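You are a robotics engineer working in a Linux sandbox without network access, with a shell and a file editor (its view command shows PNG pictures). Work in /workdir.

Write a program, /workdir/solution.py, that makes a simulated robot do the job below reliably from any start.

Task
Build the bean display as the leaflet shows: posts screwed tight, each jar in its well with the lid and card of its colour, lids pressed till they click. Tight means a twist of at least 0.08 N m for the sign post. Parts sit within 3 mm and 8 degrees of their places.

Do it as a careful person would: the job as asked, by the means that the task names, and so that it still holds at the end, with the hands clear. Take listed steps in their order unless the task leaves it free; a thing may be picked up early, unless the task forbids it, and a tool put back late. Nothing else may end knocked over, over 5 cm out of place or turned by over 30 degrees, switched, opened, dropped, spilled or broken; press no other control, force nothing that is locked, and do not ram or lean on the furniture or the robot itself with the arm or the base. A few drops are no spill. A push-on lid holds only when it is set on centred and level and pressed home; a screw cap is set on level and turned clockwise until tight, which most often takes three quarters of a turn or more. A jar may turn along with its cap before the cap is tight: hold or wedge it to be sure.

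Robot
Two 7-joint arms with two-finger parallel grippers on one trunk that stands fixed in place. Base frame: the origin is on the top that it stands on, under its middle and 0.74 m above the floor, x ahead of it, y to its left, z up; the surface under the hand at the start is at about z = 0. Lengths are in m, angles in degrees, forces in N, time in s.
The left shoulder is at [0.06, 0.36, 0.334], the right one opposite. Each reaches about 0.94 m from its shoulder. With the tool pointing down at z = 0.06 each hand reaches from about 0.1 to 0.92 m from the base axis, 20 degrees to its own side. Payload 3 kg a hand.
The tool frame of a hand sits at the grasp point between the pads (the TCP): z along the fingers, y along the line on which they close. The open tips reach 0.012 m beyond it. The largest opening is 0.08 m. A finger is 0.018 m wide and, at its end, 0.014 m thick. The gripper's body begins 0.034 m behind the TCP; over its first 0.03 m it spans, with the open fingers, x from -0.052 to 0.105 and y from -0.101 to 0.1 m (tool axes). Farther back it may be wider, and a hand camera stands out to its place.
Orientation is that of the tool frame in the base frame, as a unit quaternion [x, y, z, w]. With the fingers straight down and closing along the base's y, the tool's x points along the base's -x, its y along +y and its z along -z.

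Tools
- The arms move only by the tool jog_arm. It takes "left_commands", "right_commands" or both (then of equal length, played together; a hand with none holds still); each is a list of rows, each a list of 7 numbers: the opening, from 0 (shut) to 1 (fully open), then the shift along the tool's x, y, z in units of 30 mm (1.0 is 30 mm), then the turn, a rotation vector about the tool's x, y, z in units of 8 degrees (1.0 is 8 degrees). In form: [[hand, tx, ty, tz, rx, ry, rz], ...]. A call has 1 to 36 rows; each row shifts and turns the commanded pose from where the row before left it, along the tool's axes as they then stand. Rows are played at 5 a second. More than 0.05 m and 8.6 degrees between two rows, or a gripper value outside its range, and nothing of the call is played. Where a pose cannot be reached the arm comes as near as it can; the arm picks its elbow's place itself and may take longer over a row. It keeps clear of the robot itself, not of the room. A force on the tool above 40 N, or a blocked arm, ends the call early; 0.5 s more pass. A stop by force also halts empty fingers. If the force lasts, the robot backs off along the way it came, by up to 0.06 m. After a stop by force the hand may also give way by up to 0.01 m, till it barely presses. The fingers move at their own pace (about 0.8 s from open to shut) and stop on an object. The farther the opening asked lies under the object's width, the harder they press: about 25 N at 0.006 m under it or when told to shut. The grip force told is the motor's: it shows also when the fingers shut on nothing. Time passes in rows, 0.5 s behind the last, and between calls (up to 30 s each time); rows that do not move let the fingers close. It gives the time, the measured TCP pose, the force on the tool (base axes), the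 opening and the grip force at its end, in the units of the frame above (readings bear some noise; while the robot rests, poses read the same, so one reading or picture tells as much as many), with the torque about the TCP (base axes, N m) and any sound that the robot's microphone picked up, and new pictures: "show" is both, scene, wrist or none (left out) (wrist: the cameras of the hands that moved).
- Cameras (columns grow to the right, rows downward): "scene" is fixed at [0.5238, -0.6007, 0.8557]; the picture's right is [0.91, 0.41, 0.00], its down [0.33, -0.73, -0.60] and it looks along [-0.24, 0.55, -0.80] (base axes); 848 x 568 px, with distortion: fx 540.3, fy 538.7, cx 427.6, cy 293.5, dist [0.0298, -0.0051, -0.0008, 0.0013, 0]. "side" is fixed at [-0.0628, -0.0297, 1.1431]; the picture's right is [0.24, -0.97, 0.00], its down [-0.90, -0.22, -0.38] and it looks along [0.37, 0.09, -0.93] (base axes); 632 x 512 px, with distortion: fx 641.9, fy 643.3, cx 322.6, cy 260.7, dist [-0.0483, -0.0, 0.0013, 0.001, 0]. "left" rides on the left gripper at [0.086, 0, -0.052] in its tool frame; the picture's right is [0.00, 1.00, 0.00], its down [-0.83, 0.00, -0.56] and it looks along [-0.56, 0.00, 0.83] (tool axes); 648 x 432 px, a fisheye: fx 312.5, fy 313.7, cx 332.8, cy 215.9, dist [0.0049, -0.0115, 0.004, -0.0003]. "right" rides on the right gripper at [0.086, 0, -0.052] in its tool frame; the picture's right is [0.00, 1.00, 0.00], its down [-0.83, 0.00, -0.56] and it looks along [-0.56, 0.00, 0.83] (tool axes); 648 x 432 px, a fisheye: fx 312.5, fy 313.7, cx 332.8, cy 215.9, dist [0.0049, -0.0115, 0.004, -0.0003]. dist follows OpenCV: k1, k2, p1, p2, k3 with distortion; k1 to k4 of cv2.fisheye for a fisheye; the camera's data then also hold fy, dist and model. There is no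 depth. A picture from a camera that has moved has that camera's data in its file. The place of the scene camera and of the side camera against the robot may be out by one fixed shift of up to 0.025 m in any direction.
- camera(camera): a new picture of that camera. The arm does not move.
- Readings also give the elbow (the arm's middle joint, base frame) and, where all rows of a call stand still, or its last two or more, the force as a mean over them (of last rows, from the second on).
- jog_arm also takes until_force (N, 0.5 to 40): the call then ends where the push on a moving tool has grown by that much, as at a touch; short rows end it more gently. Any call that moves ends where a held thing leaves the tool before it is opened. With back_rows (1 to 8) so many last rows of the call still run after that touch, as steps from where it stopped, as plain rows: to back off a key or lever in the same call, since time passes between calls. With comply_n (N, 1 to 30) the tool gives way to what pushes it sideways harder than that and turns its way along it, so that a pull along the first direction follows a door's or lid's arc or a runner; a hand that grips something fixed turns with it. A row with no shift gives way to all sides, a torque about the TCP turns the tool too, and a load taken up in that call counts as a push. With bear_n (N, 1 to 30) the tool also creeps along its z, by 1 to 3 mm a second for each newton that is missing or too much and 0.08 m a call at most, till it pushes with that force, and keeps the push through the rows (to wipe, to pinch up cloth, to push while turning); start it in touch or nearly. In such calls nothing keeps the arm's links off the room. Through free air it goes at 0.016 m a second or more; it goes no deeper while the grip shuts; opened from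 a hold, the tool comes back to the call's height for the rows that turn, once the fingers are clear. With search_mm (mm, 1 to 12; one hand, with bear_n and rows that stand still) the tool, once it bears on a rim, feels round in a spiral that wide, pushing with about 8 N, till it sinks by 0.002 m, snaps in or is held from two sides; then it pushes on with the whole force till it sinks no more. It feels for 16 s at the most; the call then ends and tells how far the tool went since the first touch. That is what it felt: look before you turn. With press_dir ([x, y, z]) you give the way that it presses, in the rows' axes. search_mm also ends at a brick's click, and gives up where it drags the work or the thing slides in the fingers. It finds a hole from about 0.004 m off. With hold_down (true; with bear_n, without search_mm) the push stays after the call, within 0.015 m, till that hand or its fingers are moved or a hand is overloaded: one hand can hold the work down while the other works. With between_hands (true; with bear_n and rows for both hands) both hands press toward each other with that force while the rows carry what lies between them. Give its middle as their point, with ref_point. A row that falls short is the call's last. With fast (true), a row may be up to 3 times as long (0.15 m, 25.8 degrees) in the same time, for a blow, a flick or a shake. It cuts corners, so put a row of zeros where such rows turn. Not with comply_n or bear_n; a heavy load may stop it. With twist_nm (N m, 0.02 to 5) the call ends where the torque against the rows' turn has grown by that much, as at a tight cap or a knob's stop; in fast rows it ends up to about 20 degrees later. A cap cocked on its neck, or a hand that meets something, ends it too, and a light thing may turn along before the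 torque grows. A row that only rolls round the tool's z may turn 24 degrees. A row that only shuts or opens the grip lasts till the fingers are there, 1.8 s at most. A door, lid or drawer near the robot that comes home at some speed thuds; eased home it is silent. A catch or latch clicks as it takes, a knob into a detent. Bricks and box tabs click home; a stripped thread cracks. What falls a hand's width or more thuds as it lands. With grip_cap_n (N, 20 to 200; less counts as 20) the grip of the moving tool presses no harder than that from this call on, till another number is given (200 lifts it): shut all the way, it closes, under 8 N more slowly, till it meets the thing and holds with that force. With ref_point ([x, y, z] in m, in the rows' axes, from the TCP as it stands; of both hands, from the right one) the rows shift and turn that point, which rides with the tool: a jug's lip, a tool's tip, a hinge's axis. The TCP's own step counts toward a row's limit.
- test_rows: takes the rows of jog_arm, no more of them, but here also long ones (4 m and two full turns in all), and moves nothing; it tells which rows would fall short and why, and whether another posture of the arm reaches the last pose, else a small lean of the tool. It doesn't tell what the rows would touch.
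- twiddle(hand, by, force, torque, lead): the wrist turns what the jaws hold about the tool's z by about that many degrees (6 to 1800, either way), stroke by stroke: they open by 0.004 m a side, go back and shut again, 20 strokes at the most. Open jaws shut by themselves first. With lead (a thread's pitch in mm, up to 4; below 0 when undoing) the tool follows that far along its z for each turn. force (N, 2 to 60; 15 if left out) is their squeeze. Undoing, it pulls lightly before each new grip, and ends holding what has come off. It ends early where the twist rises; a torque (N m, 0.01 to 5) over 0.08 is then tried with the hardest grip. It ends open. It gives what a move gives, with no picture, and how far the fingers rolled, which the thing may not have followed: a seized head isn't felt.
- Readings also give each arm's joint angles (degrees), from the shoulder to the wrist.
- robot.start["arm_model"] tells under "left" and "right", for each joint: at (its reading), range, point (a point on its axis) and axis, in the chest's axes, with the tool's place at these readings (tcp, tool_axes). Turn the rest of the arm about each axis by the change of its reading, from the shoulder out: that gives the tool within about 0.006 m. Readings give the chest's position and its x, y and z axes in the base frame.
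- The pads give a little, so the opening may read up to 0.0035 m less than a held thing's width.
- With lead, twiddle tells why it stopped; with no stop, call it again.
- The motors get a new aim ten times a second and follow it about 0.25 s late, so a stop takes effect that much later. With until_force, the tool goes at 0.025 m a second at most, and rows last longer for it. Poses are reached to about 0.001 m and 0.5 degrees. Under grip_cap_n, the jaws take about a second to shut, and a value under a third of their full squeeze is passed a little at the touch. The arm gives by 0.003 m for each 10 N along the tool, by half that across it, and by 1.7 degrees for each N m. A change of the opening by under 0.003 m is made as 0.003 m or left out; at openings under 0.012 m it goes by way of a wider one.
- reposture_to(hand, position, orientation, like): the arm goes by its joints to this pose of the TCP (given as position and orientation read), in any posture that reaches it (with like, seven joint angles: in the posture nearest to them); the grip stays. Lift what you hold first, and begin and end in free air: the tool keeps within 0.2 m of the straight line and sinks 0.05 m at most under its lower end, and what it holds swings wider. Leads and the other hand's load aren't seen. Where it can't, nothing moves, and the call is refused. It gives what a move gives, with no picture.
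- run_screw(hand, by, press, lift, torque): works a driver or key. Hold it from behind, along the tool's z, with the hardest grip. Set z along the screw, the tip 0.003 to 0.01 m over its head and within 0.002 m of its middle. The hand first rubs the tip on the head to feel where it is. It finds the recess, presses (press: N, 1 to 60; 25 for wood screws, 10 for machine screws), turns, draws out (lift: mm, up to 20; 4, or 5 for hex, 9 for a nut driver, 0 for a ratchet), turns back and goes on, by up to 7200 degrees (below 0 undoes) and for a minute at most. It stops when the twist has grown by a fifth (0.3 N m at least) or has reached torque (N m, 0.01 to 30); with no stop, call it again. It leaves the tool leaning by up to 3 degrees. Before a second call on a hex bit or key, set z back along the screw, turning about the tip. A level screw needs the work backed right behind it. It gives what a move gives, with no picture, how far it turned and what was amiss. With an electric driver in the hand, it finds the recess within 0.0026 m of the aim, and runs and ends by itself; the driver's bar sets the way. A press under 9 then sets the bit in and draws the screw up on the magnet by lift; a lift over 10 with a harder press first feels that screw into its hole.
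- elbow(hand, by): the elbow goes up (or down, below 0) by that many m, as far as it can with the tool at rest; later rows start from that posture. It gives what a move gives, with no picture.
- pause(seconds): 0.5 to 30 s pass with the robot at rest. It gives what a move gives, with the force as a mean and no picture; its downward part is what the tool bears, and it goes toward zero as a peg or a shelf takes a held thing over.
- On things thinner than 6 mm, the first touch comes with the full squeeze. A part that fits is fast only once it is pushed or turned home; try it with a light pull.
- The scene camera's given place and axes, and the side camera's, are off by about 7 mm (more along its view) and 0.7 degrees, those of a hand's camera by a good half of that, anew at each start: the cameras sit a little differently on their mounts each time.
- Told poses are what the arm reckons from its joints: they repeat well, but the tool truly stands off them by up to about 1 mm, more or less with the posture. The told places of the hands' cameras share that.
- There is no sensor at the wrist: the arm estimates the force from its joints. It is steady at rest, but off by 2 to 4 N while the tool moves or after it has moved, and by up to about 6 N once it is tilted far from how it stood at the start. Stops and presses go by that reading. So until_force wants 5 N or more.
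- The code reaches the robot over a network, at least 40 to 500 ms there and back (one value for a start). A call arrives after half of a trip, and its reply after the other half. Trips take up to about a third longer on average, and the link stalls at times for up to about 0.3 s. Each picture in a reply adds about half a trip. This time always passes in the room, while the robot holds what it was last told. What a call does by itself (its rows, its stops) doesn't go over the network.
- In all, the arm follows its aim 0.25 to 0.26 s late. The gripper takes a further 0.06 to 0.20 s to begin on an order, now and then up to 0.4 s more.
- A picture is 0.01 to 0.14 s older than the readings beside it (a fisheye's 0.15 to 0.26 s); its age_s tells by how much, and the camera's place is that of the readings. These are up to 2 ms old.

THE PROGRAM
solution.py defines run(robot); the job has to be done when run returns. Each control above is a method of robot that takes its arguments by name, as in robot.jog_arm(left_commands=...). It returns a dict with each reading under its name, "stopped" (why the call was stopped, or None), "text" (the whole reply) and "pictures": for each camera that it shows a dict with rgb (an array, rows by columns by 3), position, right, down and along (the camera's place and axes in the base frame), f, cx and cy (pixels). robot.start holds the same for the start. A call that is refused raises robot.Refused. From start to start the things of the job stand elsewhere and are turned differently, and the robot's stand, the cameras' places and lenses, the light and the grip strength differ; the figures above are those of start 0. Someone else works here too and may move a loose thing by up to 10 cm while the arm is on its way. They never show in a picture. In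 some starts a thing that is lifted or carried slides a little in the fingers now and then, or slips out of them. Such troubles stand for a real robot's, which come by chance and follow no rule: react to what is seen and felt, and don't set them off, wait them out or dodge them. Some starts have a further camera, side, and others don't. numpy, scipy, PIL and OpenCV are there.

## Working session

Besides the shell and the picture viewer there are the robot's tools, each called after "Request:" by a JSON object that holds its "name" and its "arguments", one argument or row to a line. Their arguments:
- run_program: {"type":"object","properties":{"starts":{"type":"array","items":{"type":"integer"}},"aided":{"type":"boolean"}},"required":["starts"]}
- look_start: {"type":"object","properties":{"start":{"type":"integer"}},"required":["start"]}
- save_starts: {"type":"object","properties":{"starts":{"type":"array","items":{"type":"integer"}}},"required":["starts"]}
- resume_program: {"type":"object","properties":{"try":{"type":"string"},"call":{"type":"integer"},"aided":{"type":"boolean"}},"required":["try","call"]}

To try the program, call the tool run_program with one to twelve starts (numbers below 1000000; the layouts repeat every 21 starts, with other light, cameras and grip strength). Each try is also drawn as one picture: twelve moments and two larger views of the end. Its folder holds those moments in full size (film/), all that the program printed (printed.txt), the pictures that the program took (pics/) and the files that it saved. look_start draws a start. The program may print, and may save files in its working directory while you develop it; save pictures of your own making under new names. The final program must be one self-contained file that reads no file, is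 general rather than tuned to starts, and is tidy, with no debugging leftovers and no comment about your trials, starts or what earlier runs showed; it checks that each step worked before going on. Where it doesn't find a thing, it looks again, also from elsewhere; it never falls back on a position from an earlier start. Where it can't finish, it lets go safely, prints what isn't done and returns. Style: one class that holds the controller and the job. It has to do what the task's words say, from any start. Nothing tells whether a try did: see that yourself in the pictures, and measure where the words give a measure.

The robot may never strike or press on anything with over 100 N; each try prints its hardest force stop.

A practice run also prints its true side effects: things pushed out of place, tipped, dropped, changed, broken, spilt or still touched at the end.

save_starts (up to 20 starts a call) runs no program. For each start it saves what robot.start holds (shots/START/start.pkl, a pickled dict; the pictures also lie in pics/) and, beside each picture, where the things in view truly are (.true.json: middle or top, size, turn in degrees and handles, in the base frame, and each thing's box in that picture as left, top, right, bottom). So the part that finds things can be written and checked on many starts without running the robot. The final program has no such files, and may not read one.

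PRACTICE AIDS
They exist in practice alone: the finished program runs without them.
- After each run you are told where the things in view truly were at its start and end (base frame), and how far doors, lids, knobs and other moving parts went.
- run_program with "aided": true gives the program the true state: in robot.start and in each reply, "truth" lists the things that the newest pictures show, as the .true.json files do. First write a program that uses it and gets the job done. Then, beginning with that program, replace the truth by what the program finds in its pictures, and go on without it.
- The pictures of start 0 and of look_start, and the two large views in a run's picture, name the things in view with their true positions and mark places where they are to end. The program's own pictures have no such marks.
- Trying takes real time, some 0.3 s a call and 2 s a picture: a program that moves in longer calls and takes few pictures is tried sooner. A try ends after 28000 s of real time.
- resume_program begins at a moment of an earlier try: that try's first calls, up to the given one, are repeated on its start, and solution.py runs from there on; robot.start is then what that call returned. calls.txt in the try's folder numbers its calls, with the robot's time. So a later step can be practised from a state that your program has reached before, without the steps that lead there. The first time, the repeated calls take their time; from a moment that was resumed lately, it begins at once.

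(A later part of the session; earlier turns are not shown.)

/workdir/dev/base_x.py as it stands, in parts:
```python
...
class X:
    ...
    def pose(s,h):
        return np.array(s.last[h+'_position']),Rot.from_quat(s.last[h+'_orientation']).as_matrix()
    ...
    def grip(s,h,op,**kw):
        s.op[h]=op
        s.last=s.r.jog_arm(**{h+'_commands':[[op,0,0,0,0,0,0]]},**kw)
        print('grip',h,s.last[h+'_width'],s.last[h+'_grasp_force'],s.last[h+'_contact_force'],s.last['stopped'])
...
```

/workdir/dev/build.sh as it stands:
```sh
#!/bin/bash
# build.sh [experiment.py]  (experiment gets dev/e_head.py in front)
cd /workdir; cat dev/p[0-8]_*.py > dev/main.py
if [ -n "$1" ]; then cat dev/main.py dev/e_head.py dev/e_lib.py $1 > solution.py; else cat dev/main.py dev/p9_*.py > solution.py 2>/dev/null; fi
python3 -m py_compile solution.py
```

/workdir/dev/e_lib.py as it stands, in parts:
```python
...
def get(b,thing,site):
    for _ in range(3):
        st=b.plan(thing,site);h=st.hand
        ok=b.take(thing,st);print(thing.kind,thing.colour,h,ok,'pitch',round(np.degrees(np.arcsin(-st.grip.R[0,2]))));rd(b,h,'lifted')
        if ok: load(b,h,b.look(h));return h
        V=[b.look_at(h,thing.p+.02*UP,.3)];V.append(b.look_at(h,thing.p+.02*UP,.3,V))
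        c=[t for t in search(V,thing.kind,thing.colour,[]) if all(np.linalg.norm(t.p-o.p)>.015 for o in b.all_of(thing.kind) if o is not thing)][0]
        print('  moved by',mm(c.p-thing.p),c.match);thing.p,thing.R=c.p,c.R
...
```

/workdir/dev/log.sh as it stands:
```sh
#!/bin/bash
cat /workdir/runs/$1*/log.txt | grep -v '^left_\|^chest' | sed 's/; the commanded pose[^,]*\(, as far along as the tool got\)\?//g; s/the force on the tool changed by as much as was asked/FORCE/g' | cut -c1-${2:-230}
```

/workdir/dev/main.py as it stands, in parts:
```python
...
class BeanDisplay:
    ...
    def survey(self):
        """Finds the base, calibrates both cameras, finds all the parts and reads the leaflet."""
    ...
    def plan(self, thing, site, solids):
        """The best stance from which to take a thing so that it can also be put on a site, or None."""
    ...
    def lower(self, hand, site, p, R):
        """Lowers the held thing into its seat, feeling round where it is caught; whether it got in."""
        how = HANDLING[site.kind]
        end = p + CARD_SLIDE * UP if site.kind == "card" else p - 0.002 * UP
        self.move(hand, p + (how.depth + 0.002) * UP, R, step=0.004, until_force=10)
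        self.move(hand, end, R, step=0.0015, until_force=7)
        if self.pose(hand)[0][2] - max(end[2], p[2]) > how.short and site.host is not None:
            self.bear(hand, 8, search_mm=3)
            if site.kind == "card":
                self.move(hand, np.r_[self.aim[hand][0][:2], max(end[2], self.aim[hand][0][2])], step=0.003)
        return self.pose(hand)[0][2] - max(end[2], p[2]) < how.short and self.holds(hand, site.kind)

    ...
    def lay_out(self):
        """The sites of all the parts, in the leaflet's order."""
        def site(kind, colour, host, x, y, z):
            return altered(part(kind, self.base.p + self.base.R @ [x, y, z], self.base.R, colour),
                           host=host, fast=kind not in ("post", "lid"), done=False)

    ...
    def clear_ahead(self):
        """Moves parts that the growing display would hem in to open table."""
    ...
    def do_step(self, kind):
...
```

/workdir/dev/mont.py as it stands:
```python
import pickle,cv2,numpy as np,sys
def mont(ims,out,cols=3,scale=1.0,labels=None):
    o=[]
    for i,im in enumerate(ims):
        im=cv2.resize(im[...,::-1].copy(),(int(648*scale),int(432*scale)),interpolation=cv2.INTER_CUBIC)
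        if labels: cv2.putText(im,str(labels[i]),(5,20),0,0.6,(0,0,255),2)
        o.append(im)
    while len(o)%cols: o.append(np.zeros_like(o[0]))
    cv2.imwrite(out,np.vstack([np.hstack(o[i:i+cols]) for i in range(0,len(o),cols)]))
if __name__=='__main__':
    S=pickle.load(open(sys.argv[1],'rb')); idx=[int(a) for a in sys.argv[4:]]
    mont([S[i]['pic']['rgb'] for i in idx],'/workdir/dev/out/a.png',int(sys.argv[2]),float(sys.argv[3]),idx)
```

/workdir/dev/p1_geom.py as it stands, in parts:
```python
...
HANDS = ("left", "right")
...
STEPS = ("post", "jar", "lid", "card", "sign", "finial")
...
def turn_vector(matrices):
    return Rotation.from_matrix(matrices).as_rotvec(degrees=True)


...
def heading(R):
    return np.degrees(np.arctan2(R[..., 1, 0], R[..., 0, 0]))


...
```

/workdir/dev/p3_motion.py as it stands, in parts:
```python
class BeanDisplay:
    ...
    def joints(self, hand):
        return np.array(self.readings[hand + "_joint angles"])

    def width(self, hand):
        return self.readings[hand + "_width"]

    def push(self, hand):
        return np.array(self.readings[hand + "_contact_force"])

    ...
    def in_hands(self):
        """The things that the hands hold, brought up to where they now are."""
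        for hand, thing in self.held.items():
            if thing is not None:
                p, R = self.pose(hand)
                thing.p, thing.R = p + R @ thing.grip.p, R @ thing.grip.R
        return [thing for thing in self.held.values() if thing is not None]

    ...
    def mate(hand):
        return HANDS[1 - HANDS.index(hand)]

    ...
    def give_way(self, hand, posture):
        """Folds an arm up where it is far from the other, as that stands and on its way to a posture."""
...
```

```bash
cd /workdir/dev; cat e_head.py e_lib.py e_survey.py plantest.py fake.py show.py; ls /workdir /workdir/runs
```

```text
import pickle, sys, traceback, time
np.set_printoptions(precision=2,suppress=True,linewidth=200)
class Logged(BeanDisplay):
    def __init__(s,robot):
        super().__init__(robot);s.shots=[];s.n=0
    def call(s,control,**a):
        try: r=super().call(control,**a)
        except s.robot.Refused as e:
            print(f'   [{s.n}] REFUSED {control}',e,a.get('hand'),np.array(a.get('like',[])),np.array(a.get('position',[])),'from',s.joints('left'),s.joints('right'));raise
        s.n+=1
        if r.get('stopped'): print(f'   [{s.n}] {control}',r['stopped'].split(';')[0].replace('the force on the tool changed by as much as was asked','FORCE'))
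        if 'heard' in r: print(f'   [{s.n}] heard',r['heard'])
        return r
    def look(s,hand):
        v=super().look(hand);r=s.readings
        pic={**r['pictures'][hand],'rgb':cv2.imencode('.png',r['pictures'][hand]['rgb'])[1]}
        s.in_hands()
        s.shots.append(dict(tag=str(s.n),cam=hand,pic=pic,read={k:x for k,x in r.items() if k not in('pictures','truth','arm_model')},truth=r.get('truth'),things=pickle.dumps(s.things),held={h:(None if t is None else [i for i,u in enumerate(s.things) if u is t][0]) for h,t in s.held.items()}))
        return v
    def state(s): return dict(things=s.things,mount=s.mount,grey=s.grey,order=s.order)
    def dump(s): pickle.dump(dict(shots=s.shots,**s.state()),open('data.pkl','wb'))
def guarded(robot,f):
    out=sys.stdout;sys.stdout=open('log.txt','w',buffering=1);b=Logged(robot);t0=time.process_time()
    try: f(b)
    except Exception:
        traceback.print_exc(file=sys.stdout);print(traceback.format_exc().strip().split('\n')[-1],file=out)
    b.dump();sys.stdout=out;print(len(b.shots),'pics; cpu',round(time.process_time()-t0))
import base64,zlib
def ckpt(b,name):
    d={k:getattr(b,k) for k in ('arms','opening','aim','mount','held','things','base','order','grey','surveyed')}
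    d['readings']={k:v for k,v in b.readings.items() if k not in('pictures','truth','arm_model')}
    pickle.dump((b.n,d),open(f'ck_{name}.pkl','wb'));print('== ckpt',name,'call',b.n)
def restore(robot,blob):
    n,d=pickle.loads(zlib.decompress(base64.b64decode(blob)))
    b=Logged.__new__(Logged);b.__dict__.update(d);b.robot=robot;b.shots=[];b.n=n;b.random=np.random.default_rng(0);return b
def resumed(robot,f):
    out=sys.stdout;sys.stdout=open('log.txt','w',buffering=1);b=restore(robot,STATE);t0=time.process_time()
    try: f(b)
    except Exception:
        traceback.print_exc(file=sys.stdout);print(traceback.format_exc().strip().split('\n')[-1],file=out)
    b.dump();sys.stdout=out;print(len(b.shots),'pics; cpu',round(time.process_time()-t0))
def mm(v): return (np.array(v)*1000).round(1)
def rd(b,h,tag=''): print(f'  [{b.n}]',tag,'tcp',mm(b.pose(h)[0]),'F',b.push(h),'M',np.array(b.readings[h+'_moment']).round(3).tolist(),'w',b.width(h),'grip',b.readings[h+'_grasp_force'])
def short(r): print('   ',{k:v for k,v in r.items() if not k.startswith(('left','right','chest','pictures','text','arm_model'))})
def load(b,hand,v):
    thing=b.held[hand]
    s=b.sight_load(hand,[v]);tcp,axes=b.pose(hand)
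    print('  load',thing.kind,'match',round(s.match,2),'cover',round(s.cover,2),'shift(tool)',mm((s.p-thing.p)@axes),'turn',turn_vector(s.R@thing.R.T)@axes,'doubt',mm(getattr(s,'doubt',np.zeros(3))[:3]))
    return Record(p=(s.p-tcp)@axes,R=axes.T@s.R)
def hover(b,hand,site,host,gap=0.008,use=True):
    thing=b.held[hand];how=HANDLING[thing.kind]
    put=b.stance(hand,site,thing.grip,RELEASE_PLAY,b.solids(),b.joints(hand))
    assert b.travel(hand,put.above)
    p,R=tool_at(site,thing.grip,put.turn)
    b.move(hand,p+(how.depth+gap)*UP,R,step=.012)
    v=b.look(hand)
    g=load(b,hand,v)
    if use: thing.grip=g
    hs=b.sight([v],host,free(.001,.001,0,0,0,.2 if host.kind=='base' else 0),.003)
    print('  host',host.kind,'match',round(hs.match,2),'cover',round(hs.cover,2),'shift',mm(hs.p-host.p),'yaw',round(heading(hs.R)-heading(host.R),2),'doubt',mm(hs.doubt[:3]))
    turn=hs.R@host.R.T
    seen=part(site.kind,hs.p+turn@(site.p-host.p),turn@site.R)
    return tool_at(seen,thing.grip,put.turn),put
def get(b,thing,site):
    for _ in range(3):
        st=b.plan(thing,site);h=st.hand
        ok=b.take(thing,st);print(thing.kind,thing.colour,h,ok,'pitch',round(np.degrees(np.arcsin(-st.grip.R[0,2]))));rd(b,h,'lifted')
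        if ok: load(b,h,b.look(h));return h
        V=[b.look_at(h,thing.p+.02*UP,.3)];V.append(b.look_at(h,thing.p+.02*UP,.3,V))
        c=[t for t in search(V,thing.kind,thing.colour,[]) if all(np.linalg.norm(t.p-o.p)>.015 for o in b.all_of(thing.kind) if o is not thing)][0]
        print('  moved by',mm(c.p-thing.p),c.match);thing.p,thing.R=c.p,c.R
def letgo(b,h,site):
    t=b.held[h];b.in_hands();print('  thing at',mm(t.p),'site',mm(site.p));b.held[h]=None;t.built=True
    b.aim[h]=b.pose(h)
    b.set_opening(h,max(NARROWEST,HANDLING[t.kind].width+RELEASE_PLAY));b.stand(h,2);rd(b,h,'open')
    p,R=b.pose(h);b.move(h,p+.02*UP,step=.005);b.move(h,p+.06*UP);t.p,t.R=site.p,site.R;t.sunk=SLOT_DEPTH*(t.kind=='card')
    s=b.sight([b.look(h)],t,free(.002,.002,.002,1,1,1 if t.kind in('card','sign') else 0),.004)
    print('  seen after',mm(s.p-site.p),turn_vector(s.R@site.R.T),round(s.match,2),round(s.cover,2))
def one(b,k,c): return [t for t in b.all_of(k) if t.colour==c][0]
def run(robot):
    def f(b):
        b.survey()
        print(b.order,b.mount)
        for t in b.things: print(t.kind,t.colour,t.p*1000,round(heading(t.R),1),round(t.match,2),round(t.cover,1))
    guarded(robot,f)
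from fake import *
for st in sys.argv[1:]:
    if '_' in st: b=state(st,'survey');b.sites=[]
    else: b,T=world(int(st))
    t0=time.time();out=[];b.lay_out()
    def carry_out(t,pl,tr):
        final=any(pl.site is s for s in b.sites)
        if not final or pl.cost>11 or t.kind=='post' and pitch_of(pl.grip): out.append(f"{t.kind[:2]}:{pl.hand[0]}{-pitch_of(pl.grip)} c{pl.cost:.0f}"+('' if final else f' RELAY{(t.p*1000).round()[:2]}->{(pl.site.p*1000).round()[:2]}'))
        t.p,t.R,t.host=pl.site.p,pl.site.R,pl.site.host;return True
    b.carry_out=carry_out;b.finish=lambda *a:True
    b.clear_ahead();out.append(f'({time.time()-t0:.0f}s)')
    for k in STEPS:
        try: b.do_step(k)
        except RuntimeError as e: out.append('FAIL '+k+str([(t.p*1000).round()[:2] for t in b.all_of(k) if t.host is None]))
    print(st,b.base.p[:2],round(time.time()-t0),'s',' | '.join(out),flush=True)
from off import *
class Fake:
    class Refused(Exception): pass
    def __init__(s,st):
        s.start=pickle.load(open(f'/workdir/shots/{st}/start.pkl','rb'))
def world(st):
    b=BeanDisplay(Fake(st));T=truths(st)
    sg=[t for t in T if t[0]=='sign'][0][2]
    b.base=part('base',[0.255 if sg[0]>.34 else .205,0.03-0.05*round((0.03-sg[1])/.05),0]);b.things=[b.base]
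    lids=list(COLOURS)
    for k,c,p,yaw in T:
        if k=='post':
            d=spin(UP,yaw)@EX
            b.things+=[part('post',np.r_[p[:2],.018]),part('post',np.r_[p[:2],.018]+.06*d)]
        elif k=='lid': b.things.append(part(k,p*[1,1,0],colour=lids.pop()))
        elif k=='card': b.things.append(part(k,np.r_[p[:2],.005],spin(UP,yaw+90),c))
        elif k=='sign': b.things.append(part(k,p*[1,1,0],spin(UP,yaw+90)))
        else: b.things.append(part(k,p*[1,1,0],colour=c))
    posts, cards = b.all_of("post"), b.all_of("card")
    b.things += [part("holder", *midway(posts, posts[0].p - posts[1].p)),part("rack", *midway(cards, sum(card.R[:, 1] for card in cards))),part('leaflet',[b.base.p[0]+.245,b.base.p[1],0])]
    b.surveyed=True;b.order=list(COLOURS)
    return b,T
def steps(b):
    for t,y in zip(b.all_of('post'),(HOLE_Y,-HOLE_Y)): yield t,b.site('post',None,HOLE_X,y,BASE_TOP)
    for k,x,z in (('jar',WELL_X,BASE_TOP-WELL_DEPTH),('lid',WELL_X,BASE_TOP-WELL_DEPTH+JAR_HEIGHT-LID_DEPTH),('card',SLOT_X,BASE_TOP-SLOT_DEPTH)):
        for c,y in zip(b.order,STATIONS): yield [t for t in b.all_of(k) if t.colour==c][0],b.site(k,c,x,y,z)
    yield b.all_of('sign')[0],b.site('sign',None,HOLE_X,0,BASE_TOP+WOOD)
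    for t,y in zip(b.all_of('finial'),(HOLE_Y,-HOLE_Y)): yield t,b.site('finial',None,HOLE_X,y,BASE_TOP+WOOD+PIN-FINIAL_DEPTH)
def pitch_of(g): return round(np.degrees(np.arcsin(-g.R[0,2])))

def state(run,name):
    n,d=pickle.load(open(f'/workdir/runs/{run}/ck_{name}.pkl','rb'))
    b=BeanDisplay.__new__(BeanDisplay);b.__dict__.update(d);b.random=np.random.default_rng(0);return b
def one(b,k,c): return [t for t in b.all_of(k) if t.colour==c][0]
from off import *
# show.py run idx... : raw views with outline overlay of things near the hand
D,V=data(sys.argv[1]);ims=[]
for i in sys.argv[2:]:
    raw=i.endswith('r');v=V[int(i.rstrip('r'))]
    b=BeanDisplay.__new__(BeanDisplay);b.things=v.things;b.held={h:None for h in HANDS}
    im=cv2.resize(np.clip(v.rgb*1.15,0,255).astype(np.uint8),None,fx=1.25,fy=1.25,interpolation=cv2.INTER_CUBIC)
    for t in [] if raw else v.things:
        if t.kind in OUTLINES and np.linalg.norm(t.p-v.p)<.35:
            rows,n=showing(v,t,b.bulks([t]))
            if len(rows)>5:
                off,sure,_=find_edges(v,t,rows,2.5)
                for u,o,s in zip(project(v,OUTLINES[t.kind].point[rows]@t.R.T+t.p),off,sure):
                    cv2.circle(im,tuple((((u+.5)*1.25-.5)*16).astype(int)),10,(0,255,255) if s>.4 and abs(o)<1.5 else (255,0,255),-1,cv2.LINE_AA,4)
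    cv2.putText(im,f'{i} call {v.tag} {v.hand}',(5,20),0,.6,(255,255,0),1);ims.append(im)
sheet(ims,min(2,len(ims)))
/workdir:
__pycache__
dev
pics
runs
shots
solution.py
start0

/workdir/runs:
003_start0
004_start0
004_start13
004_start18
005_start0
006_start0
007_start0
007_start15
008_start1
008_start10
008_start2
008_start3
008_start4
008_start5
008_start6
008_start7
008_start8
008_start9
009_start11
009_start2
010_start13
011_start13
012_start13
013_start13
014_start13
015_start13
```

```bash
cd /workdir/dev; cat > e_head.py <<'EOF'


import pickle, sys, traceback, time, base64, zlib
np.set_printoptions(precision=2,suppress=True,linewidth=200)
def mm(v): return (np.array(v)*1000).round(1)
def nm(t): return f"{t.colour or ''} {t.kind}".strip()
def rd(b,h,tag=''): print(f'  [{b.n}]',tag,'tcp',mm(b.pose(h)[0]),'F',b.push(h),'w',b.width(h),'grip',b.readings[h+'_grasp_force'])
class Logged(BeanDisplay):
    def __init__(s,robot):
        super().__init__(robot);s.shots=[];s.n=0;s.cks=0
    def call(s,control,**a):
        try: r=super().call(control,**a)
        except s.robot.Refused as e:
            print(f'   [{s.n}] REFUSED {control}',e,a.get('hand'),np.array(a.get('like',[])),np.array(a.get('position',[])),'from',s.joints('left'),s.joints('right'));raise
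        s.n+=1
        if r.get('stopped'):
            h=a.get('hand') or ('left' if 'left_commands' in a else 'right')
            print(f'   [{s.n}] {control}',h,r['stopped'].split(';')[0].replace('the force on the tool changed by as much as was asked','FORCE'),mm(s.pose(h)[0]),s.push(h))
        if r.get('heard'): print(f'   [{s.n}] heard',r['heard'])
        if 'search_mm' in a or control=='twiddle': print('      ',{k:v for k,v in r.items() if not k.startswith(('left','right','chest','pictures','text','arm_model','truth','stopped'))})
        return r
    def look(s,hand):
        v=super().look(hand);r=s.readings
        pic={**r['pictures'][hand],'rgb':cv2.imencode('.png',r['pictures'][hand]['rgb'])[1]}
        s.in_hands()
        s.shots.append(dict(tag=str(s.n),cam=hand,pic=pic,read={k:x for k,x in r.items() if k not in('pictures','truth','arm_model')},truth=r.get('truth'),things=pickle.dumps(s.things),held={h:(None if t is None else [i for i,u in enumerate(s.things) if u is t][0]) for h,t in s.held.items()}))
        return v
    def sight(s,views,thing,freedom,error,*a,**k):
        t=super().sight(views,thing,freedom,error,*a,**k)
        print(f'      #{len(s.shots)-1} {sys._getframe(1).f_code.co_name} {nm(thing)} m{t.match:.2f} c{t.cover:.2f} d{mm(t.p-thing.p)} r{turn_vector(t.R@thing.R.T)}')
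        return t
    def carry_out(s,thing,plan,*a):
        ckpt(s)
        print(f'== {nm(thing)} {mm(thing.p)} -> {mm(plan.site.p)} {plan.hand} pitch {-np.degrees(np.arcsin(-plan.grip.R[0,2])):.0f} grip {mm(-plan.grip.R.T@plan.grip.p)} cost {plan.cost:.1f} t={s.readings["clock"]:.0f} cpu={time.process_time():.0f}')
        r=super().carry_out(thing,plan,*a)
        if not r: print('   CARRY_OUT FAILED')
        return r
    def lower(s,hand,site,p,R):
        r=super().lower(hand,site,p,R);print(f'   [{s.n}] lower',r,'off',mm(s.pose(hand)[0]-p),'F',s.push(hand),'w',s.width(hand));return r
    def bear(s,hand,force,**o):
        p=s.pose(hand)[0];r=super().bear(hand,force,**o);print(f'   [{s.n}] bear',force,o,r,'went',mm(s.pose(hand)[0]-p),'F',s.push(hand));return r
    def sits(s,*a):
        r=super().sits(*a);print('   sits',r);return r
    def relocate(s,thing):
        p=thing.p;r=super().relocate(thing);print('   RELOCATE',nm(thing),r,mm(thing.p-p));return r
    def travel(s,hand,goal):
        r=super().travel(hand,goal)
        if not r: print('   TRAVEL FAILED',hand,goal,'from',s.joints(hand))
        return r
    def state(s): return dict(things=s.things,mount=s.mount,grey=s.grey,order=s.order)
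    def dump(s): pickle.dump(dict(shots=s.shots,**s.state()),open('data.pkl','wb'))
def ckpt(b,name=None):
    d={k:v for k,v in b.__dict__.items() if k not in('robot','shots','readings')}
    d['readings']={k:v for k,v in b.readings.items() if k not in('pictures','truth','arm_model')}
    pickle.dump((b.n,d),open(f'ck_{name or b.n}.pkl','wb'));print('-- ckpt',name or b.n,end=' ')
def restore(robot,blob):
    n,d=pickle.loads(zlib.decompress(base64.b64decode(blob)))
    b=Logged.__new__(Logged);b.__dict__.update(d);b.robot=robot;b.shots=[];b.n=n;return b
def guarded(robot,f):
    out=sys.stdout;sys.stdout=open('log.txt','w',buffering=1);t0=time.process_time()
    b=restore(robot,STATE) if 'STATE' in globals() else Logged(robot)
    try: f(b)
    except Exception:
        traceback.print_exc(file=sys.stdout);print(traceback.format_exc().strip().split('\n')[-1],file=out)
    b.dump();sys.stdout=out;print(len(b.shots),'pics;',b.n,'calls; cpu',round(time.process_time()-t0),'clock',b.readings['clock'])
EOF
echo "" > e_lib.py
cat > e_all.py <<'EOF'
def run(robot):
    def f(b):
        if not b.surveyed:
            b.survey();ckpt(b,'survey');print(b.order,b.mount)
            for t in b.things: print(nm(t),mm(t.p),round(heading(t.R),1),round(t.match,2),round(t.cover,1))
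        if not b.sites:
            b.lay_out();b.clear_ahead()
        for kind in STEPS:
            b.do_step(kind)
        ckpt(b,'end')
        for hand in HANDS:
            b.give_way(hand, b.joints(b.mate(hand)))
    guarded(robot,f)
EOF
cat off.py; ./build.sh dev/e_all.py
```

```text
import sys;sys.path.insert(0,'/workdir/dev')
from main import *
import pickle,glob,time
from truth import truth
from mont import mont
np.set_printoptions(precision=2,suppress=True,linewidth=200)
def mkview(s,mount=np.zeros(6),grey=None):
    pic=s['pic'];h=s['cam'];rd=s['read']
    rgb=pic['rgb'].astype(np.float32)
    if grey is None:
        c=rgb[20:280:4,80:570:4].reshape(-1,3)+1;grey=np.median(c/c[:,1:2],0)
    R=Rotation.from_matrix(np.array([pic['right'],pic['down'],pic['along']]).T).as_matrix()
    tp,tR=np.array(rd[h+'_position']),Rotation.from_quat(rd[h+'_orientation']).as_matrix()
    return Record(hand=h,rgb=(rgb/grey).astype(np.float32),p=pic['position']+R@mount[:3],R=R@turn_matrix(mount[3:]),told_p=pic['position'],told_R=R,lens=np.r_[pic['dist'][::-1],1],focal=np.array([pic['f'],pic['fy']]),centre=np.array([pic['cx'],pic['cy']]),maps={},solids=placed(hand_solids(rd[h+'_width']),tp,tR)+FEET+MAST,grey=grey)
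def draw(v,things,solids=[],scale=2,reach=2):
    im=cv2.resize(np.clip(v.rgb,0,255).astype(np.uint8),None,fx=scale,fy=scale,interpolation=cv2.INTER_CUBIC)
    for t in things:
        rows,n=showing(v,t,solids)
        if len(rows)<2: continue
        off,sure,_=find_edges(v,t,rows,reach)
        uv=project(v,OUTLINES[t.kind].point[rows]@t.R.T+t.p)
        for u,o,s in zip(uv,off,sure):
            cv2.circle(im,tuple((((u+.5)*scale-.5)*16).astype(int)),16,(0,255,255) if s>.4 and abs(o)<1.5 else (255,0,255),-1,cv2.LINE_AA,4)
    return im
def rec(kind,p,yaw=0,colour=None): return part(kind,p,spin(UP,yaw),colour)

def load(f):
    S=pickle.load(open(f,'rb'));V=[];greys={}
    for s in S:
        v=mkview(s,grey=greys.get(s['cam']));greys[s['cam']]=v.grey;v.tag=s['tag'];v.truth=s['truth'];V.append(v)
    return V
def calib(V,verbose=False):
    first=[v for v in V if v.tag in('first','survey 2')][0] if V[0].tag!='first' else V[0]
    base=find_bar([first],'base','wood',BASE_HALF,BASE_TOP);out=[]
    for h in HANDS:
        W=[v for v in V if v.hand==h]
        if not W: continue
        G=[fit([v],base,free(.02,.02,.02,2,2,3),(14,8,4,2.5,2),[]) for v in W]
        use=[(v,g) for v,g in zip(W,G) if g.match>.7 and g.cover>.6]
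        m,p,R=solve_mount(*zip(*use))
        for v in W: mounted(v,m)
        res=np.array([fit([v],Record(**{**vars(base),'p':p,'R':R}),free(.003,.003,.003,0,0,1),(3,2),[]).p-p for v,g in use])
        if verbose: print(h,len(use),m[:3]*1000,m[3:],'base',p*1000,heading(R).round(2),'res',res.std(0)*1000)
        out.append((p,R))
    base.p,base.R=np.mean([o[0] for o in out],0),out[0][1]
    return base
FILES=[f for f in sorted(glob.glob('/workdir/runs/00[78]_*/shots.pkl')) if int(f.split('start')[1].split('/')[0]) not in(2,6,7)]
NAMES={'house':'red','highland':'green','filter':'blue','valley':'yellow'}
def truths(st):
    out=[]
    for t in truth(st):
        k=t['name'].split()[-1];out.append((k,NAMES.get(t['name'].split()[0]),np.array(t['centre']),t['yaw']))
    return out
def startof(f): return int(f.split('start')[1].split('/')[0])
def crop(v,t,solids=[],size=None,px=230,z=.03):
    c=project(v,t.p+z*UP);d=np.linalg.norm(v.p-t.p);r=(size or .05)*312/d
    sc=px/(2*r);M=np.array([[sc,0,px/2-c[0]*sc],[0,sc,px/2-c[1]*sc]])
    im=cv2.warpAffine(np.clip(v.rgb*1.3,0,255).astype(np.uint8),M,(px,px),flags=cv2.INTER_CUBIC)
    rows,n=showing(v,t,solids)
    if len(rows)>1:
        off,sure,_=find_edges(v,t,rows,2.5);uv=project(v,OUTLINES[t.kind].point[rows]@t.R.T+t.p)
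        for u,o,s in zip(uv,off,sure):
            cv2.circle(im,tuple(((M@np.r_[u,1])*16).astype(int)),14,(0,255,255) if s>.4 and abs(o)<1.5 else (255,0,255),-1,cv2.LINE_AA,4)
    return im
def sheet(ims,cols=8,out='/workdir/dev/out/a.png'):
    while len(ims)%cols: ims.append(np.zeros_like(ims[0]))
    cv2.imwrite(out,np.vstack([np.hstack(ims[i:i+cols]) for i in range(0,len(ims),cols)])[...,::-1])
def data(run):
    D=pickle.load(open(f'/workdir/runs/{run}/data.pkl','rb'));V=[]
    for s in D['shots']:
        s['pic']['rgb']=cv2.imdecode(s['pic']['rgb'],1)
        v=mkview(s,D['mount'][s['cam']],D['grey'][s['cam']]);v.tag=s['tag'];v.truth=s['truth'];v.read=s['read'];v.things=pickle.loads(s['things']);v.held={h:None if i is None else v.things[i] for h,i in s['held'].items()};V.append(v)
    return D,V
```

Request:
{"name": "run_program", "arguments": {
  "starts": [20]
}}

```text
start 20: the program ran to its end; ended at 662 s after 267 calls; force stops 0; side effects: none; picture: runs/016_start20/film.png
truly, at the start (base frame, m): house blend jar middle [0.113, 0.159, 0.031], turned 83.0 degrees; house blend card middle [0.25, -0.345, 0.028], turned -96.0 degrees; highland coffee jar middle [0.306, 0.513, 0.031], turned -30.0 degrees; highland coffee card middle [0.258, -0.265, 0.028], turned -96.0 degrees; filter coffee jar middle [0.183, 0.292, 0.031], turned -20.0 degrees; filter coffee card middle [0.306, -0.35, 0.028], turned -96.0 degrees; valley coffee jar middle [0.263, 0.42, 0.031], turned 37.0 degrees; valley coffee card middle [0.314, -0.271, 0.028], turned -96.0 degrees; brass finial middle [0.405, 0.183, 0.013], turned -33.0 degrees; brass finial middle [0.427, -0.077, 0.013], turned -3.0 degrees; header sign middle [0.358, 0.03, 0.023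], turned -90.0 degrees; jar lid middle [0.035, -0.202, 0.008], turned 139.0 degrees; jar lid middle [0.433, 0.089, 0.008], turned -132.0 degrees; jar lid middle [0.564, -0.309, 0.008], turned 176.0 degrees; jar lid middle [0.397, -0.234, 0.008], turned 130.0 degrees; sign post middle [0.377, 0.334, 0.09], turned -111.0 degrees
truly, at the end (base frame, m): house blend jar middle [0.26, 0.154, 0.045], turned 23.0 degrees; house blend card middle [0.25, -0.345, 0.028], turned -96.0 degrees; highland coffee jar middle [0.259, 0.069, 0.045], turned -105.0 degrees; highland coffee card middle [0.258, -0.265, 0.028], turned -96.0 degrees; filter coffee jar middle [0.183, 0.292, 0.031], turned -20.0 degrees; filter coffee card middle [0.306, -0.35, 0.028], turned -96.0 degrees; valley coffee jar middle [0.263, 0.42, 0.031], turned 37.0 degrees; valley coffee card middle [0.314, -0.271, 0.028], turned -96.0 degrees; brass finial middle [0.405, 0.183, 0.013], turned -33.0 degrees; brass finial middle [0.427, -0.077, 0.013], turned -3.0 degrees; header sign middle [0.358, 0.03, 0.023], turned -90.0 degrees; jar lid middle [0.035, -0.202, 0.008], turned 139.0 degrees; jar lid middle [0.433, 0.089, 0.008], turned -132.0 degrees; jar lid middle [0.564, -0.309, 0.008], turned 176.0 degrees; jar lid middle [0.397, -0.234, 0.008], turned 130.0 degrees; sign post middle [0.298, -0.137, 0.1], turned -111.0 degrees
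RuntimeError: no way was found to seat each jar
67 pics; 267 calls; cpu 47 clock 662.0
```

```bash
cd /workdir/dev; ./log.sh 016 200
```

```text
-- ckpt survey ['red', 'green', 'blue', 'yellow'] {'left': array([ 0.  , -0.  ,  0.  ,  0.03, -0.42,  0.  ]), 'right': array([-0.  , -0.  ,  0.  , -0.19,  0.17, -0.05])}
base [255.   29.8   0.2] -0.0 0.0 0.0
post [356.4 278.1  18. ] 0.0 0.77 6.3
post [378.4 334.2  18. ] 0.0 0.7 4.2
finial [427.7 -77.1   0. ] 0.0 0.89 12.0
finial [406.  181.7   0. ] 0.0 0.81 9.4
sign [358.4  29.6   0. ] -0.0 0.85 10.8
red jar [113.7 157.8   0. ] 0.0 0.85 9.9
green jar [307.2 511.7   0. ] 0.0 0.67 3.0
blue jar [183.  292.4   0. ] 0.0 0.79 8.0
yellow jar [263.4 418.3   0. ] 0.0 0.88 5.7
red lid [  35.2 -202.2    0. ] 0.0 0.99 7.5
green lid [433.4  89.1   0. ] 0.0 0.89 10.5
blue lid [ 563.7 -309.2    0. ] 0.0 1.0 4.6
yellow lid [ 397.4 -234.8    0. ] 0.0 0.93 8.4
red card [ 250.6 -345.2    5. ] -5.7 0.86 5.6
green card [ 258.8 -265.1    5. ] -5.9 0.95 7.5
blue card [ 306.3 -350.9    5. ] -6.1 0.9 7.1
yellow card [ 314.4 -271.     5. ] -5.9 0.86 8.7
leaflet [498.4  93.7   0. ] -2.5 0.0 0.0
holder [367.4 306.1   0. ] 158.6 0.0 0.0
rack [ 282.5 -308.     0. ] -5.9 0.0 0.0
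-- ckpt 45 == post [356.4 278.1  18. ] -> [299.1 194.8  28.2] right pitch 0 grip [  0.   0. 136.] cost 0.8 t=83 cpu=18
      #19 reach post m0.70 c1.00 d[-1.6  0.9  0. ] r[0. 0. 0.]
      #20 track_base base m0.99 c0.26 d[0.  0.7 0. ] r[0.   0.   0.08]
      #20 sight_load post m0.87 c0.81 d[ 0.1  1.3 -0.6] r[ 0.37 -0.15  0.  ]
      #20 sight_load post m0.86 c0.81 d[ 0.1  1.5 -1.1] r[-0.06 -0.02 -0.  ]
   [60] jog_arm right stopped in row 10 (right hand): FORCE [299.1 195.2 166.7] [-0.2 -0.7  3.1]
   [60] lower True off [-0.  -0.1  2.4] F [-0.2 -0.7  3.1] w 0.0078
       {'clock': 191.1, 'fingers rolled': 1040.0, 'strokes': 7}
   [63] twiddle right the twist at the wrist rose to the torque asked for [299.1 195.7 163.5] [ 0.9 -2.   0.8]
       {'clock': 211.4, 'fingers rolled': 12.0, 'strokes': 2}
   [64] twiddle right the twist at the wrist rose to the torque asked for [299.1 195.4 163.4] [-0.1 -0.5 -0.5]
       {'clock': 222.3, 'fingers rolled': 8.0, 'strokes': 2}
      #21 track_base base m0.98 c0.27 d[-0.5  0.2  0. ] r[0.   0.   0.04]
      #21 sits post m0.94 c0.91 d[ 0.4  1.3 -2.7] r[-0.18  0.01  0.  ]
   sits False
-- ckpt 67 == post [378.4 334.2  18. ] -> [ 298.9 -134.2   28.2] right pitch 0 grip [  0.   0. 136.] cost 1.1 t=227 cpu=19
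      #22 reach post m0.74 c1.00 d[-0.9  0.5  0. ] r[0. 0. 0.]
      #23 track_base base m0.96 c0.70 d[-0.1  0.1  0. ] r[ 0.  0. -0.]
      #23 sight_load post m0.90 c0.81 d[ 0.   1.4 -0.5] r[ 0.31 -0.08 -0.  ]
      #23 sight_load post m0.91 c0.79 d[ 0.   1.6 -1.4] r[-0.62  0.17  0.  ]
   [82] jog_arm right stopped in row 10 (right hand): FORCE [ 298.8 -135.1  166.4] [-0.2 -0.9  2.6]
   [82] lower True off [-0.2 -0.2  2.4] F [-0.2 -0.9  2.6] w 0.0078
   [83] twiddle right the twist at the wrist rose to the torque asked for [ 298.7 -136.1  162.8] [ 1.1 -0.9  1.9]
       {'clock': 326.3, 'fingers rolled': 1038.0, 'strokes': 8}
   [84] twiddle right the twist at the wrist rose to the torque asked for [ 298.4 -135.8  162.7] [ 0.6 -1.4  0.6]
       {'clock': 338.5, 'fingers rolled': 17.0, 'strokes': 2}
      #24 track_base base m1.00 c0.30 d[ 0.3 -2.4  0. ] r[ 0.    0.   -0.16]
      #24 sits post m0.69 c1.00 d[ 0.6 -0.6 -1.5] r[-0.05  0.01  0.  ]
   sits True
-- ckpt 87 == red jar [113.7 157.8   0. ] -> [258.9 154.5  14.2] right pitch 0 grip [ 0.  0. 43.] cost 1.5 t=344 cpu=22
      #25 reach red jar m1.00 c1.00 d[-0.6  1.2  0. ] r[0. 0. 0.]
      #26 track_base base m0.80 c0.50 d[1.  0.1 0. ] r[0.   0.   0.08]
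      #26 sight_load red jar m0.99 c1.00 d[0.2 0.2 0.1] r[-0.02 -0.03 -0.  ]
      #26 sight_load red jar m0.99 c1.00 d[0.  0.2 0.5] r[-0.02 -0.25 -0.  ]
   [103] jog_arm right stopped in row 13 (right hand): FORCE [260.5 154.5  56.8] [-0.3  0.1  2.4]
   [103] lower True off [0.4 0.1 0.1] F [-0.3  0.1  2.4] w 0.051
      #27 track_base base m0.83 c0.62 d[-0.4  0.4  0. ] r[ 0.    0.   -0.07]
      #27 sits red jar m1.00 c1.00 d[ 0.3 -0.2  0.3] r[-0.04  0.01 -0.  ]
   sits True
-- ckpt 106 == green jar [307.2 511.7   0. ] -> [259.4  71.   14.2] left pitch 15 grip [-0. -0. 43.] cost 1.7 t=381 cpu=25
      #28 reach green jar m1.00 c1.00 d[-0.8  1.7  0. ] r[0. 0. 0.]
      #29 track_base base m0.98 c0.24 d[-0.3 -1.3  0. ] r[ 0.    0.   -0.12]
      #29 sight_load green jar m1.00 c1.00 d[ 0.5  0.5 -0.1] r[-0.12 -0.11  0.  ]
      #29 sight_load green jar m1.00 c1.00 d[0.4 0.6 0.5] r[-0.24 -0.23  0.  ]
   [125] lower True off [ 0.5 -0.6 -0.2] F [0.  1.2 3.1] w 0.0504
      #30 track_base base m1.00 c0.43 d[ 0.1 -0.2  0. ] r[ 0.    0.   -0.04]
      #30 sits green jar m1.00 c1.00 d[ 0.2 -0.4  0.2] r[0.19 0.09 0.  ]
   sits True
-- ckpt 128 == blue jar [183.  292.4   0. ] -> [259.  -14.6  14.2] right pitch -15 grip [ 0.  0. 43.] cost 2.0 t=424 cpu=27
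      #31 reach blue jar m0.97 c1.00 d[ 0.7 -0.1  0. ] r[0. 0. 0.]
   RELOCATE blue jar True [-0.6  0.2  0. ]
   CARRY_OUT FAILED
-- ckpt 145 == blue jar [183.1 292.6   0. ] -> [259.  -14.6  14.2] right pitch -15 grip [ 0.  0. 43.] cost 1.9 t=456 cpu=29
      #34 reach blue jar m0.95 c1.00 d[ 0.4 -0.1  0. ] r[0. 0. 0.]
   RELOCATE blue jar True [-0.4  0.2  0. ]
   CARRY_OUT FAILED
-- ckpt 157 == blue jar [183.1 292.6   0. ] -> [259.  -14.6  14.2] right pitch -15 grip [ 0.  0. 43.] cost 1.8 t=476 cpu=31
      #37 reach blue jar m0.98 c1.00 d[0.5 0.2 0. ] r[0. 0. 0.]
   RELOCATE blue jar True [ 0.1 -0.4  0. ]
   CARRY_OUT FAILED
-- ckpt 167 == blue jar [183.7 292.4   0. ] -> [259.  -14.6  14.2] right pitch -15 grip [ 0.  0. 43.] cost 1.8 t=493 cpu=33
      #40 reach blue jar m0.95 c1.00 d[-0.  -0.3  0. ] r[0. 0. 0.]
   RELOCATE blue jar True [-0.1  0.6  0. ]
   CARRY_OUT FAILED
-- ckpt 179 == blue jar [183.5 292.7   0. ] -> [259.  -14.6  14.2] right pitch -15 grip [ 0.  0. 43.] cost 1.8 t=513 cpu=34
      #43 reach blue jar m0.98 c1.00 d[ 0.3 -0.2  0. ] r[0. 0. 0.]
   RELOCATE blue jar True [ 0.  -0.1  0. ]
   CARRY_OUT FAILED
-- ckpt 189 == blue jar [183.8 292.5   0. ] -> [259.  -14.6  14.2] right pitch -15 grip [ 0.  0. 43.] cost 1.8 t=530 cpu=36
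      #46 reach blue jar m0.96 c1.00 d[ 0.2 -0.2  0. ] r[0. 0. 0.]
   RELOCATE blue jar True [-0.8  0.4  0. ]
   CARRY_OUT FAILED
-- ckpt 201 == blue jar [183.2 292.7   0. ] -> [259.  -14.6  14.2] right pitch -15 grip [ 0.  0. 43.] cost 1.8 t=550 cpu=38
      #49 reach blue jar m0.94 c1.00 d[ 0.4 -0.2  0. ] r[0. 0. 0.]
   RELOCATE blue jar True [-0.1 -0.1  0. ]
   CARRY_OUT FAILED
-- ckpt 211 == blue jar [183.4 292.4   0. ] -> [259.  -14.6  14.2] right pitch -15 grip [ 0.  0. 43.] cost 1.8 t=567 cpu=40
      #52 reach blue jar m0.96 c1.00 d[0.1 0.  0. ] r[0. 0. 0.]
   RELOCATE blue jar True [-0.2  0.4  0. ]
   CARRY_OUT FAILED
-- ckpt 223 == blue jar [183.3 292.7   0. ] -> [259.  -14.6  14.2] right pitch -15 grip [ 0.  0. 43.] cost 1.8 t=587 cpu=42
      #55 reach blue jar m0.98 c1.00 d[ 0.5 -0.3  0. ] r[0. 0. 0.]
   RELOCATE blue jar True [-0.2 -0.1  0. ]
   CARRY_OUT FAILED
-- ckpt 233 == blue jar [183.5 292.4   0. ] -> [259.  -14.6  14.2] right pitch -15 grip [ 0.  0. 43.] cost 1.8 t=605 cpu=44
      #58 reach blue jar m0.96 c1.00 d[ 0.2 -0.   0. ] r[0. 0. 0.]
   RELOCATE blue jar True [-0.3  0.4  0. ]
   CARRY_OUT FAILED
-- ckpt 245 == blue jar [183.4 292.7   0. ] -> [259.  -14.6  14.2] right pitch -15 grip [ 0.  0. 43.] cost 1.8 t=625 cpu=45
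      #61 reach blue jar m0.97 c1.00 d[ 0.4 -0.2  0. ] r[0. 0. 0.]
   RELOCATE blue jar True [-0.2 -0.1  0. ]
   CARRY_OUT FAILED
-- ckpt 255 == blue jar [183.7 292.5   0. ] -> [259.  -14.6  14.2] right pitch -15 grip [ 0.  0. 43.] cost 1.8 t=642 cpu=47
      #64 reach blue jar m0.95 c1.00 d[-0.2 -0.1  0. ] r[0. 0. 0.]
   RELOCATE blue jar True [-0.1  0.2  0. ]
   CARRY_OUT FAILED
Traceback (most recent call last):
  File "solution.py", line 1539, in guarded
    try: f(b)
         ~^^^
  File "solution.py", line 1552, in f
    b.do_step(kind)
    ~~~~~~~~~^^^^^^
  File "solution.py", line 1451, in do_step
    raise RuntimeError(f"no way was found to seat each {kind}")
RuntimeError: no way was found to seat each jar
```

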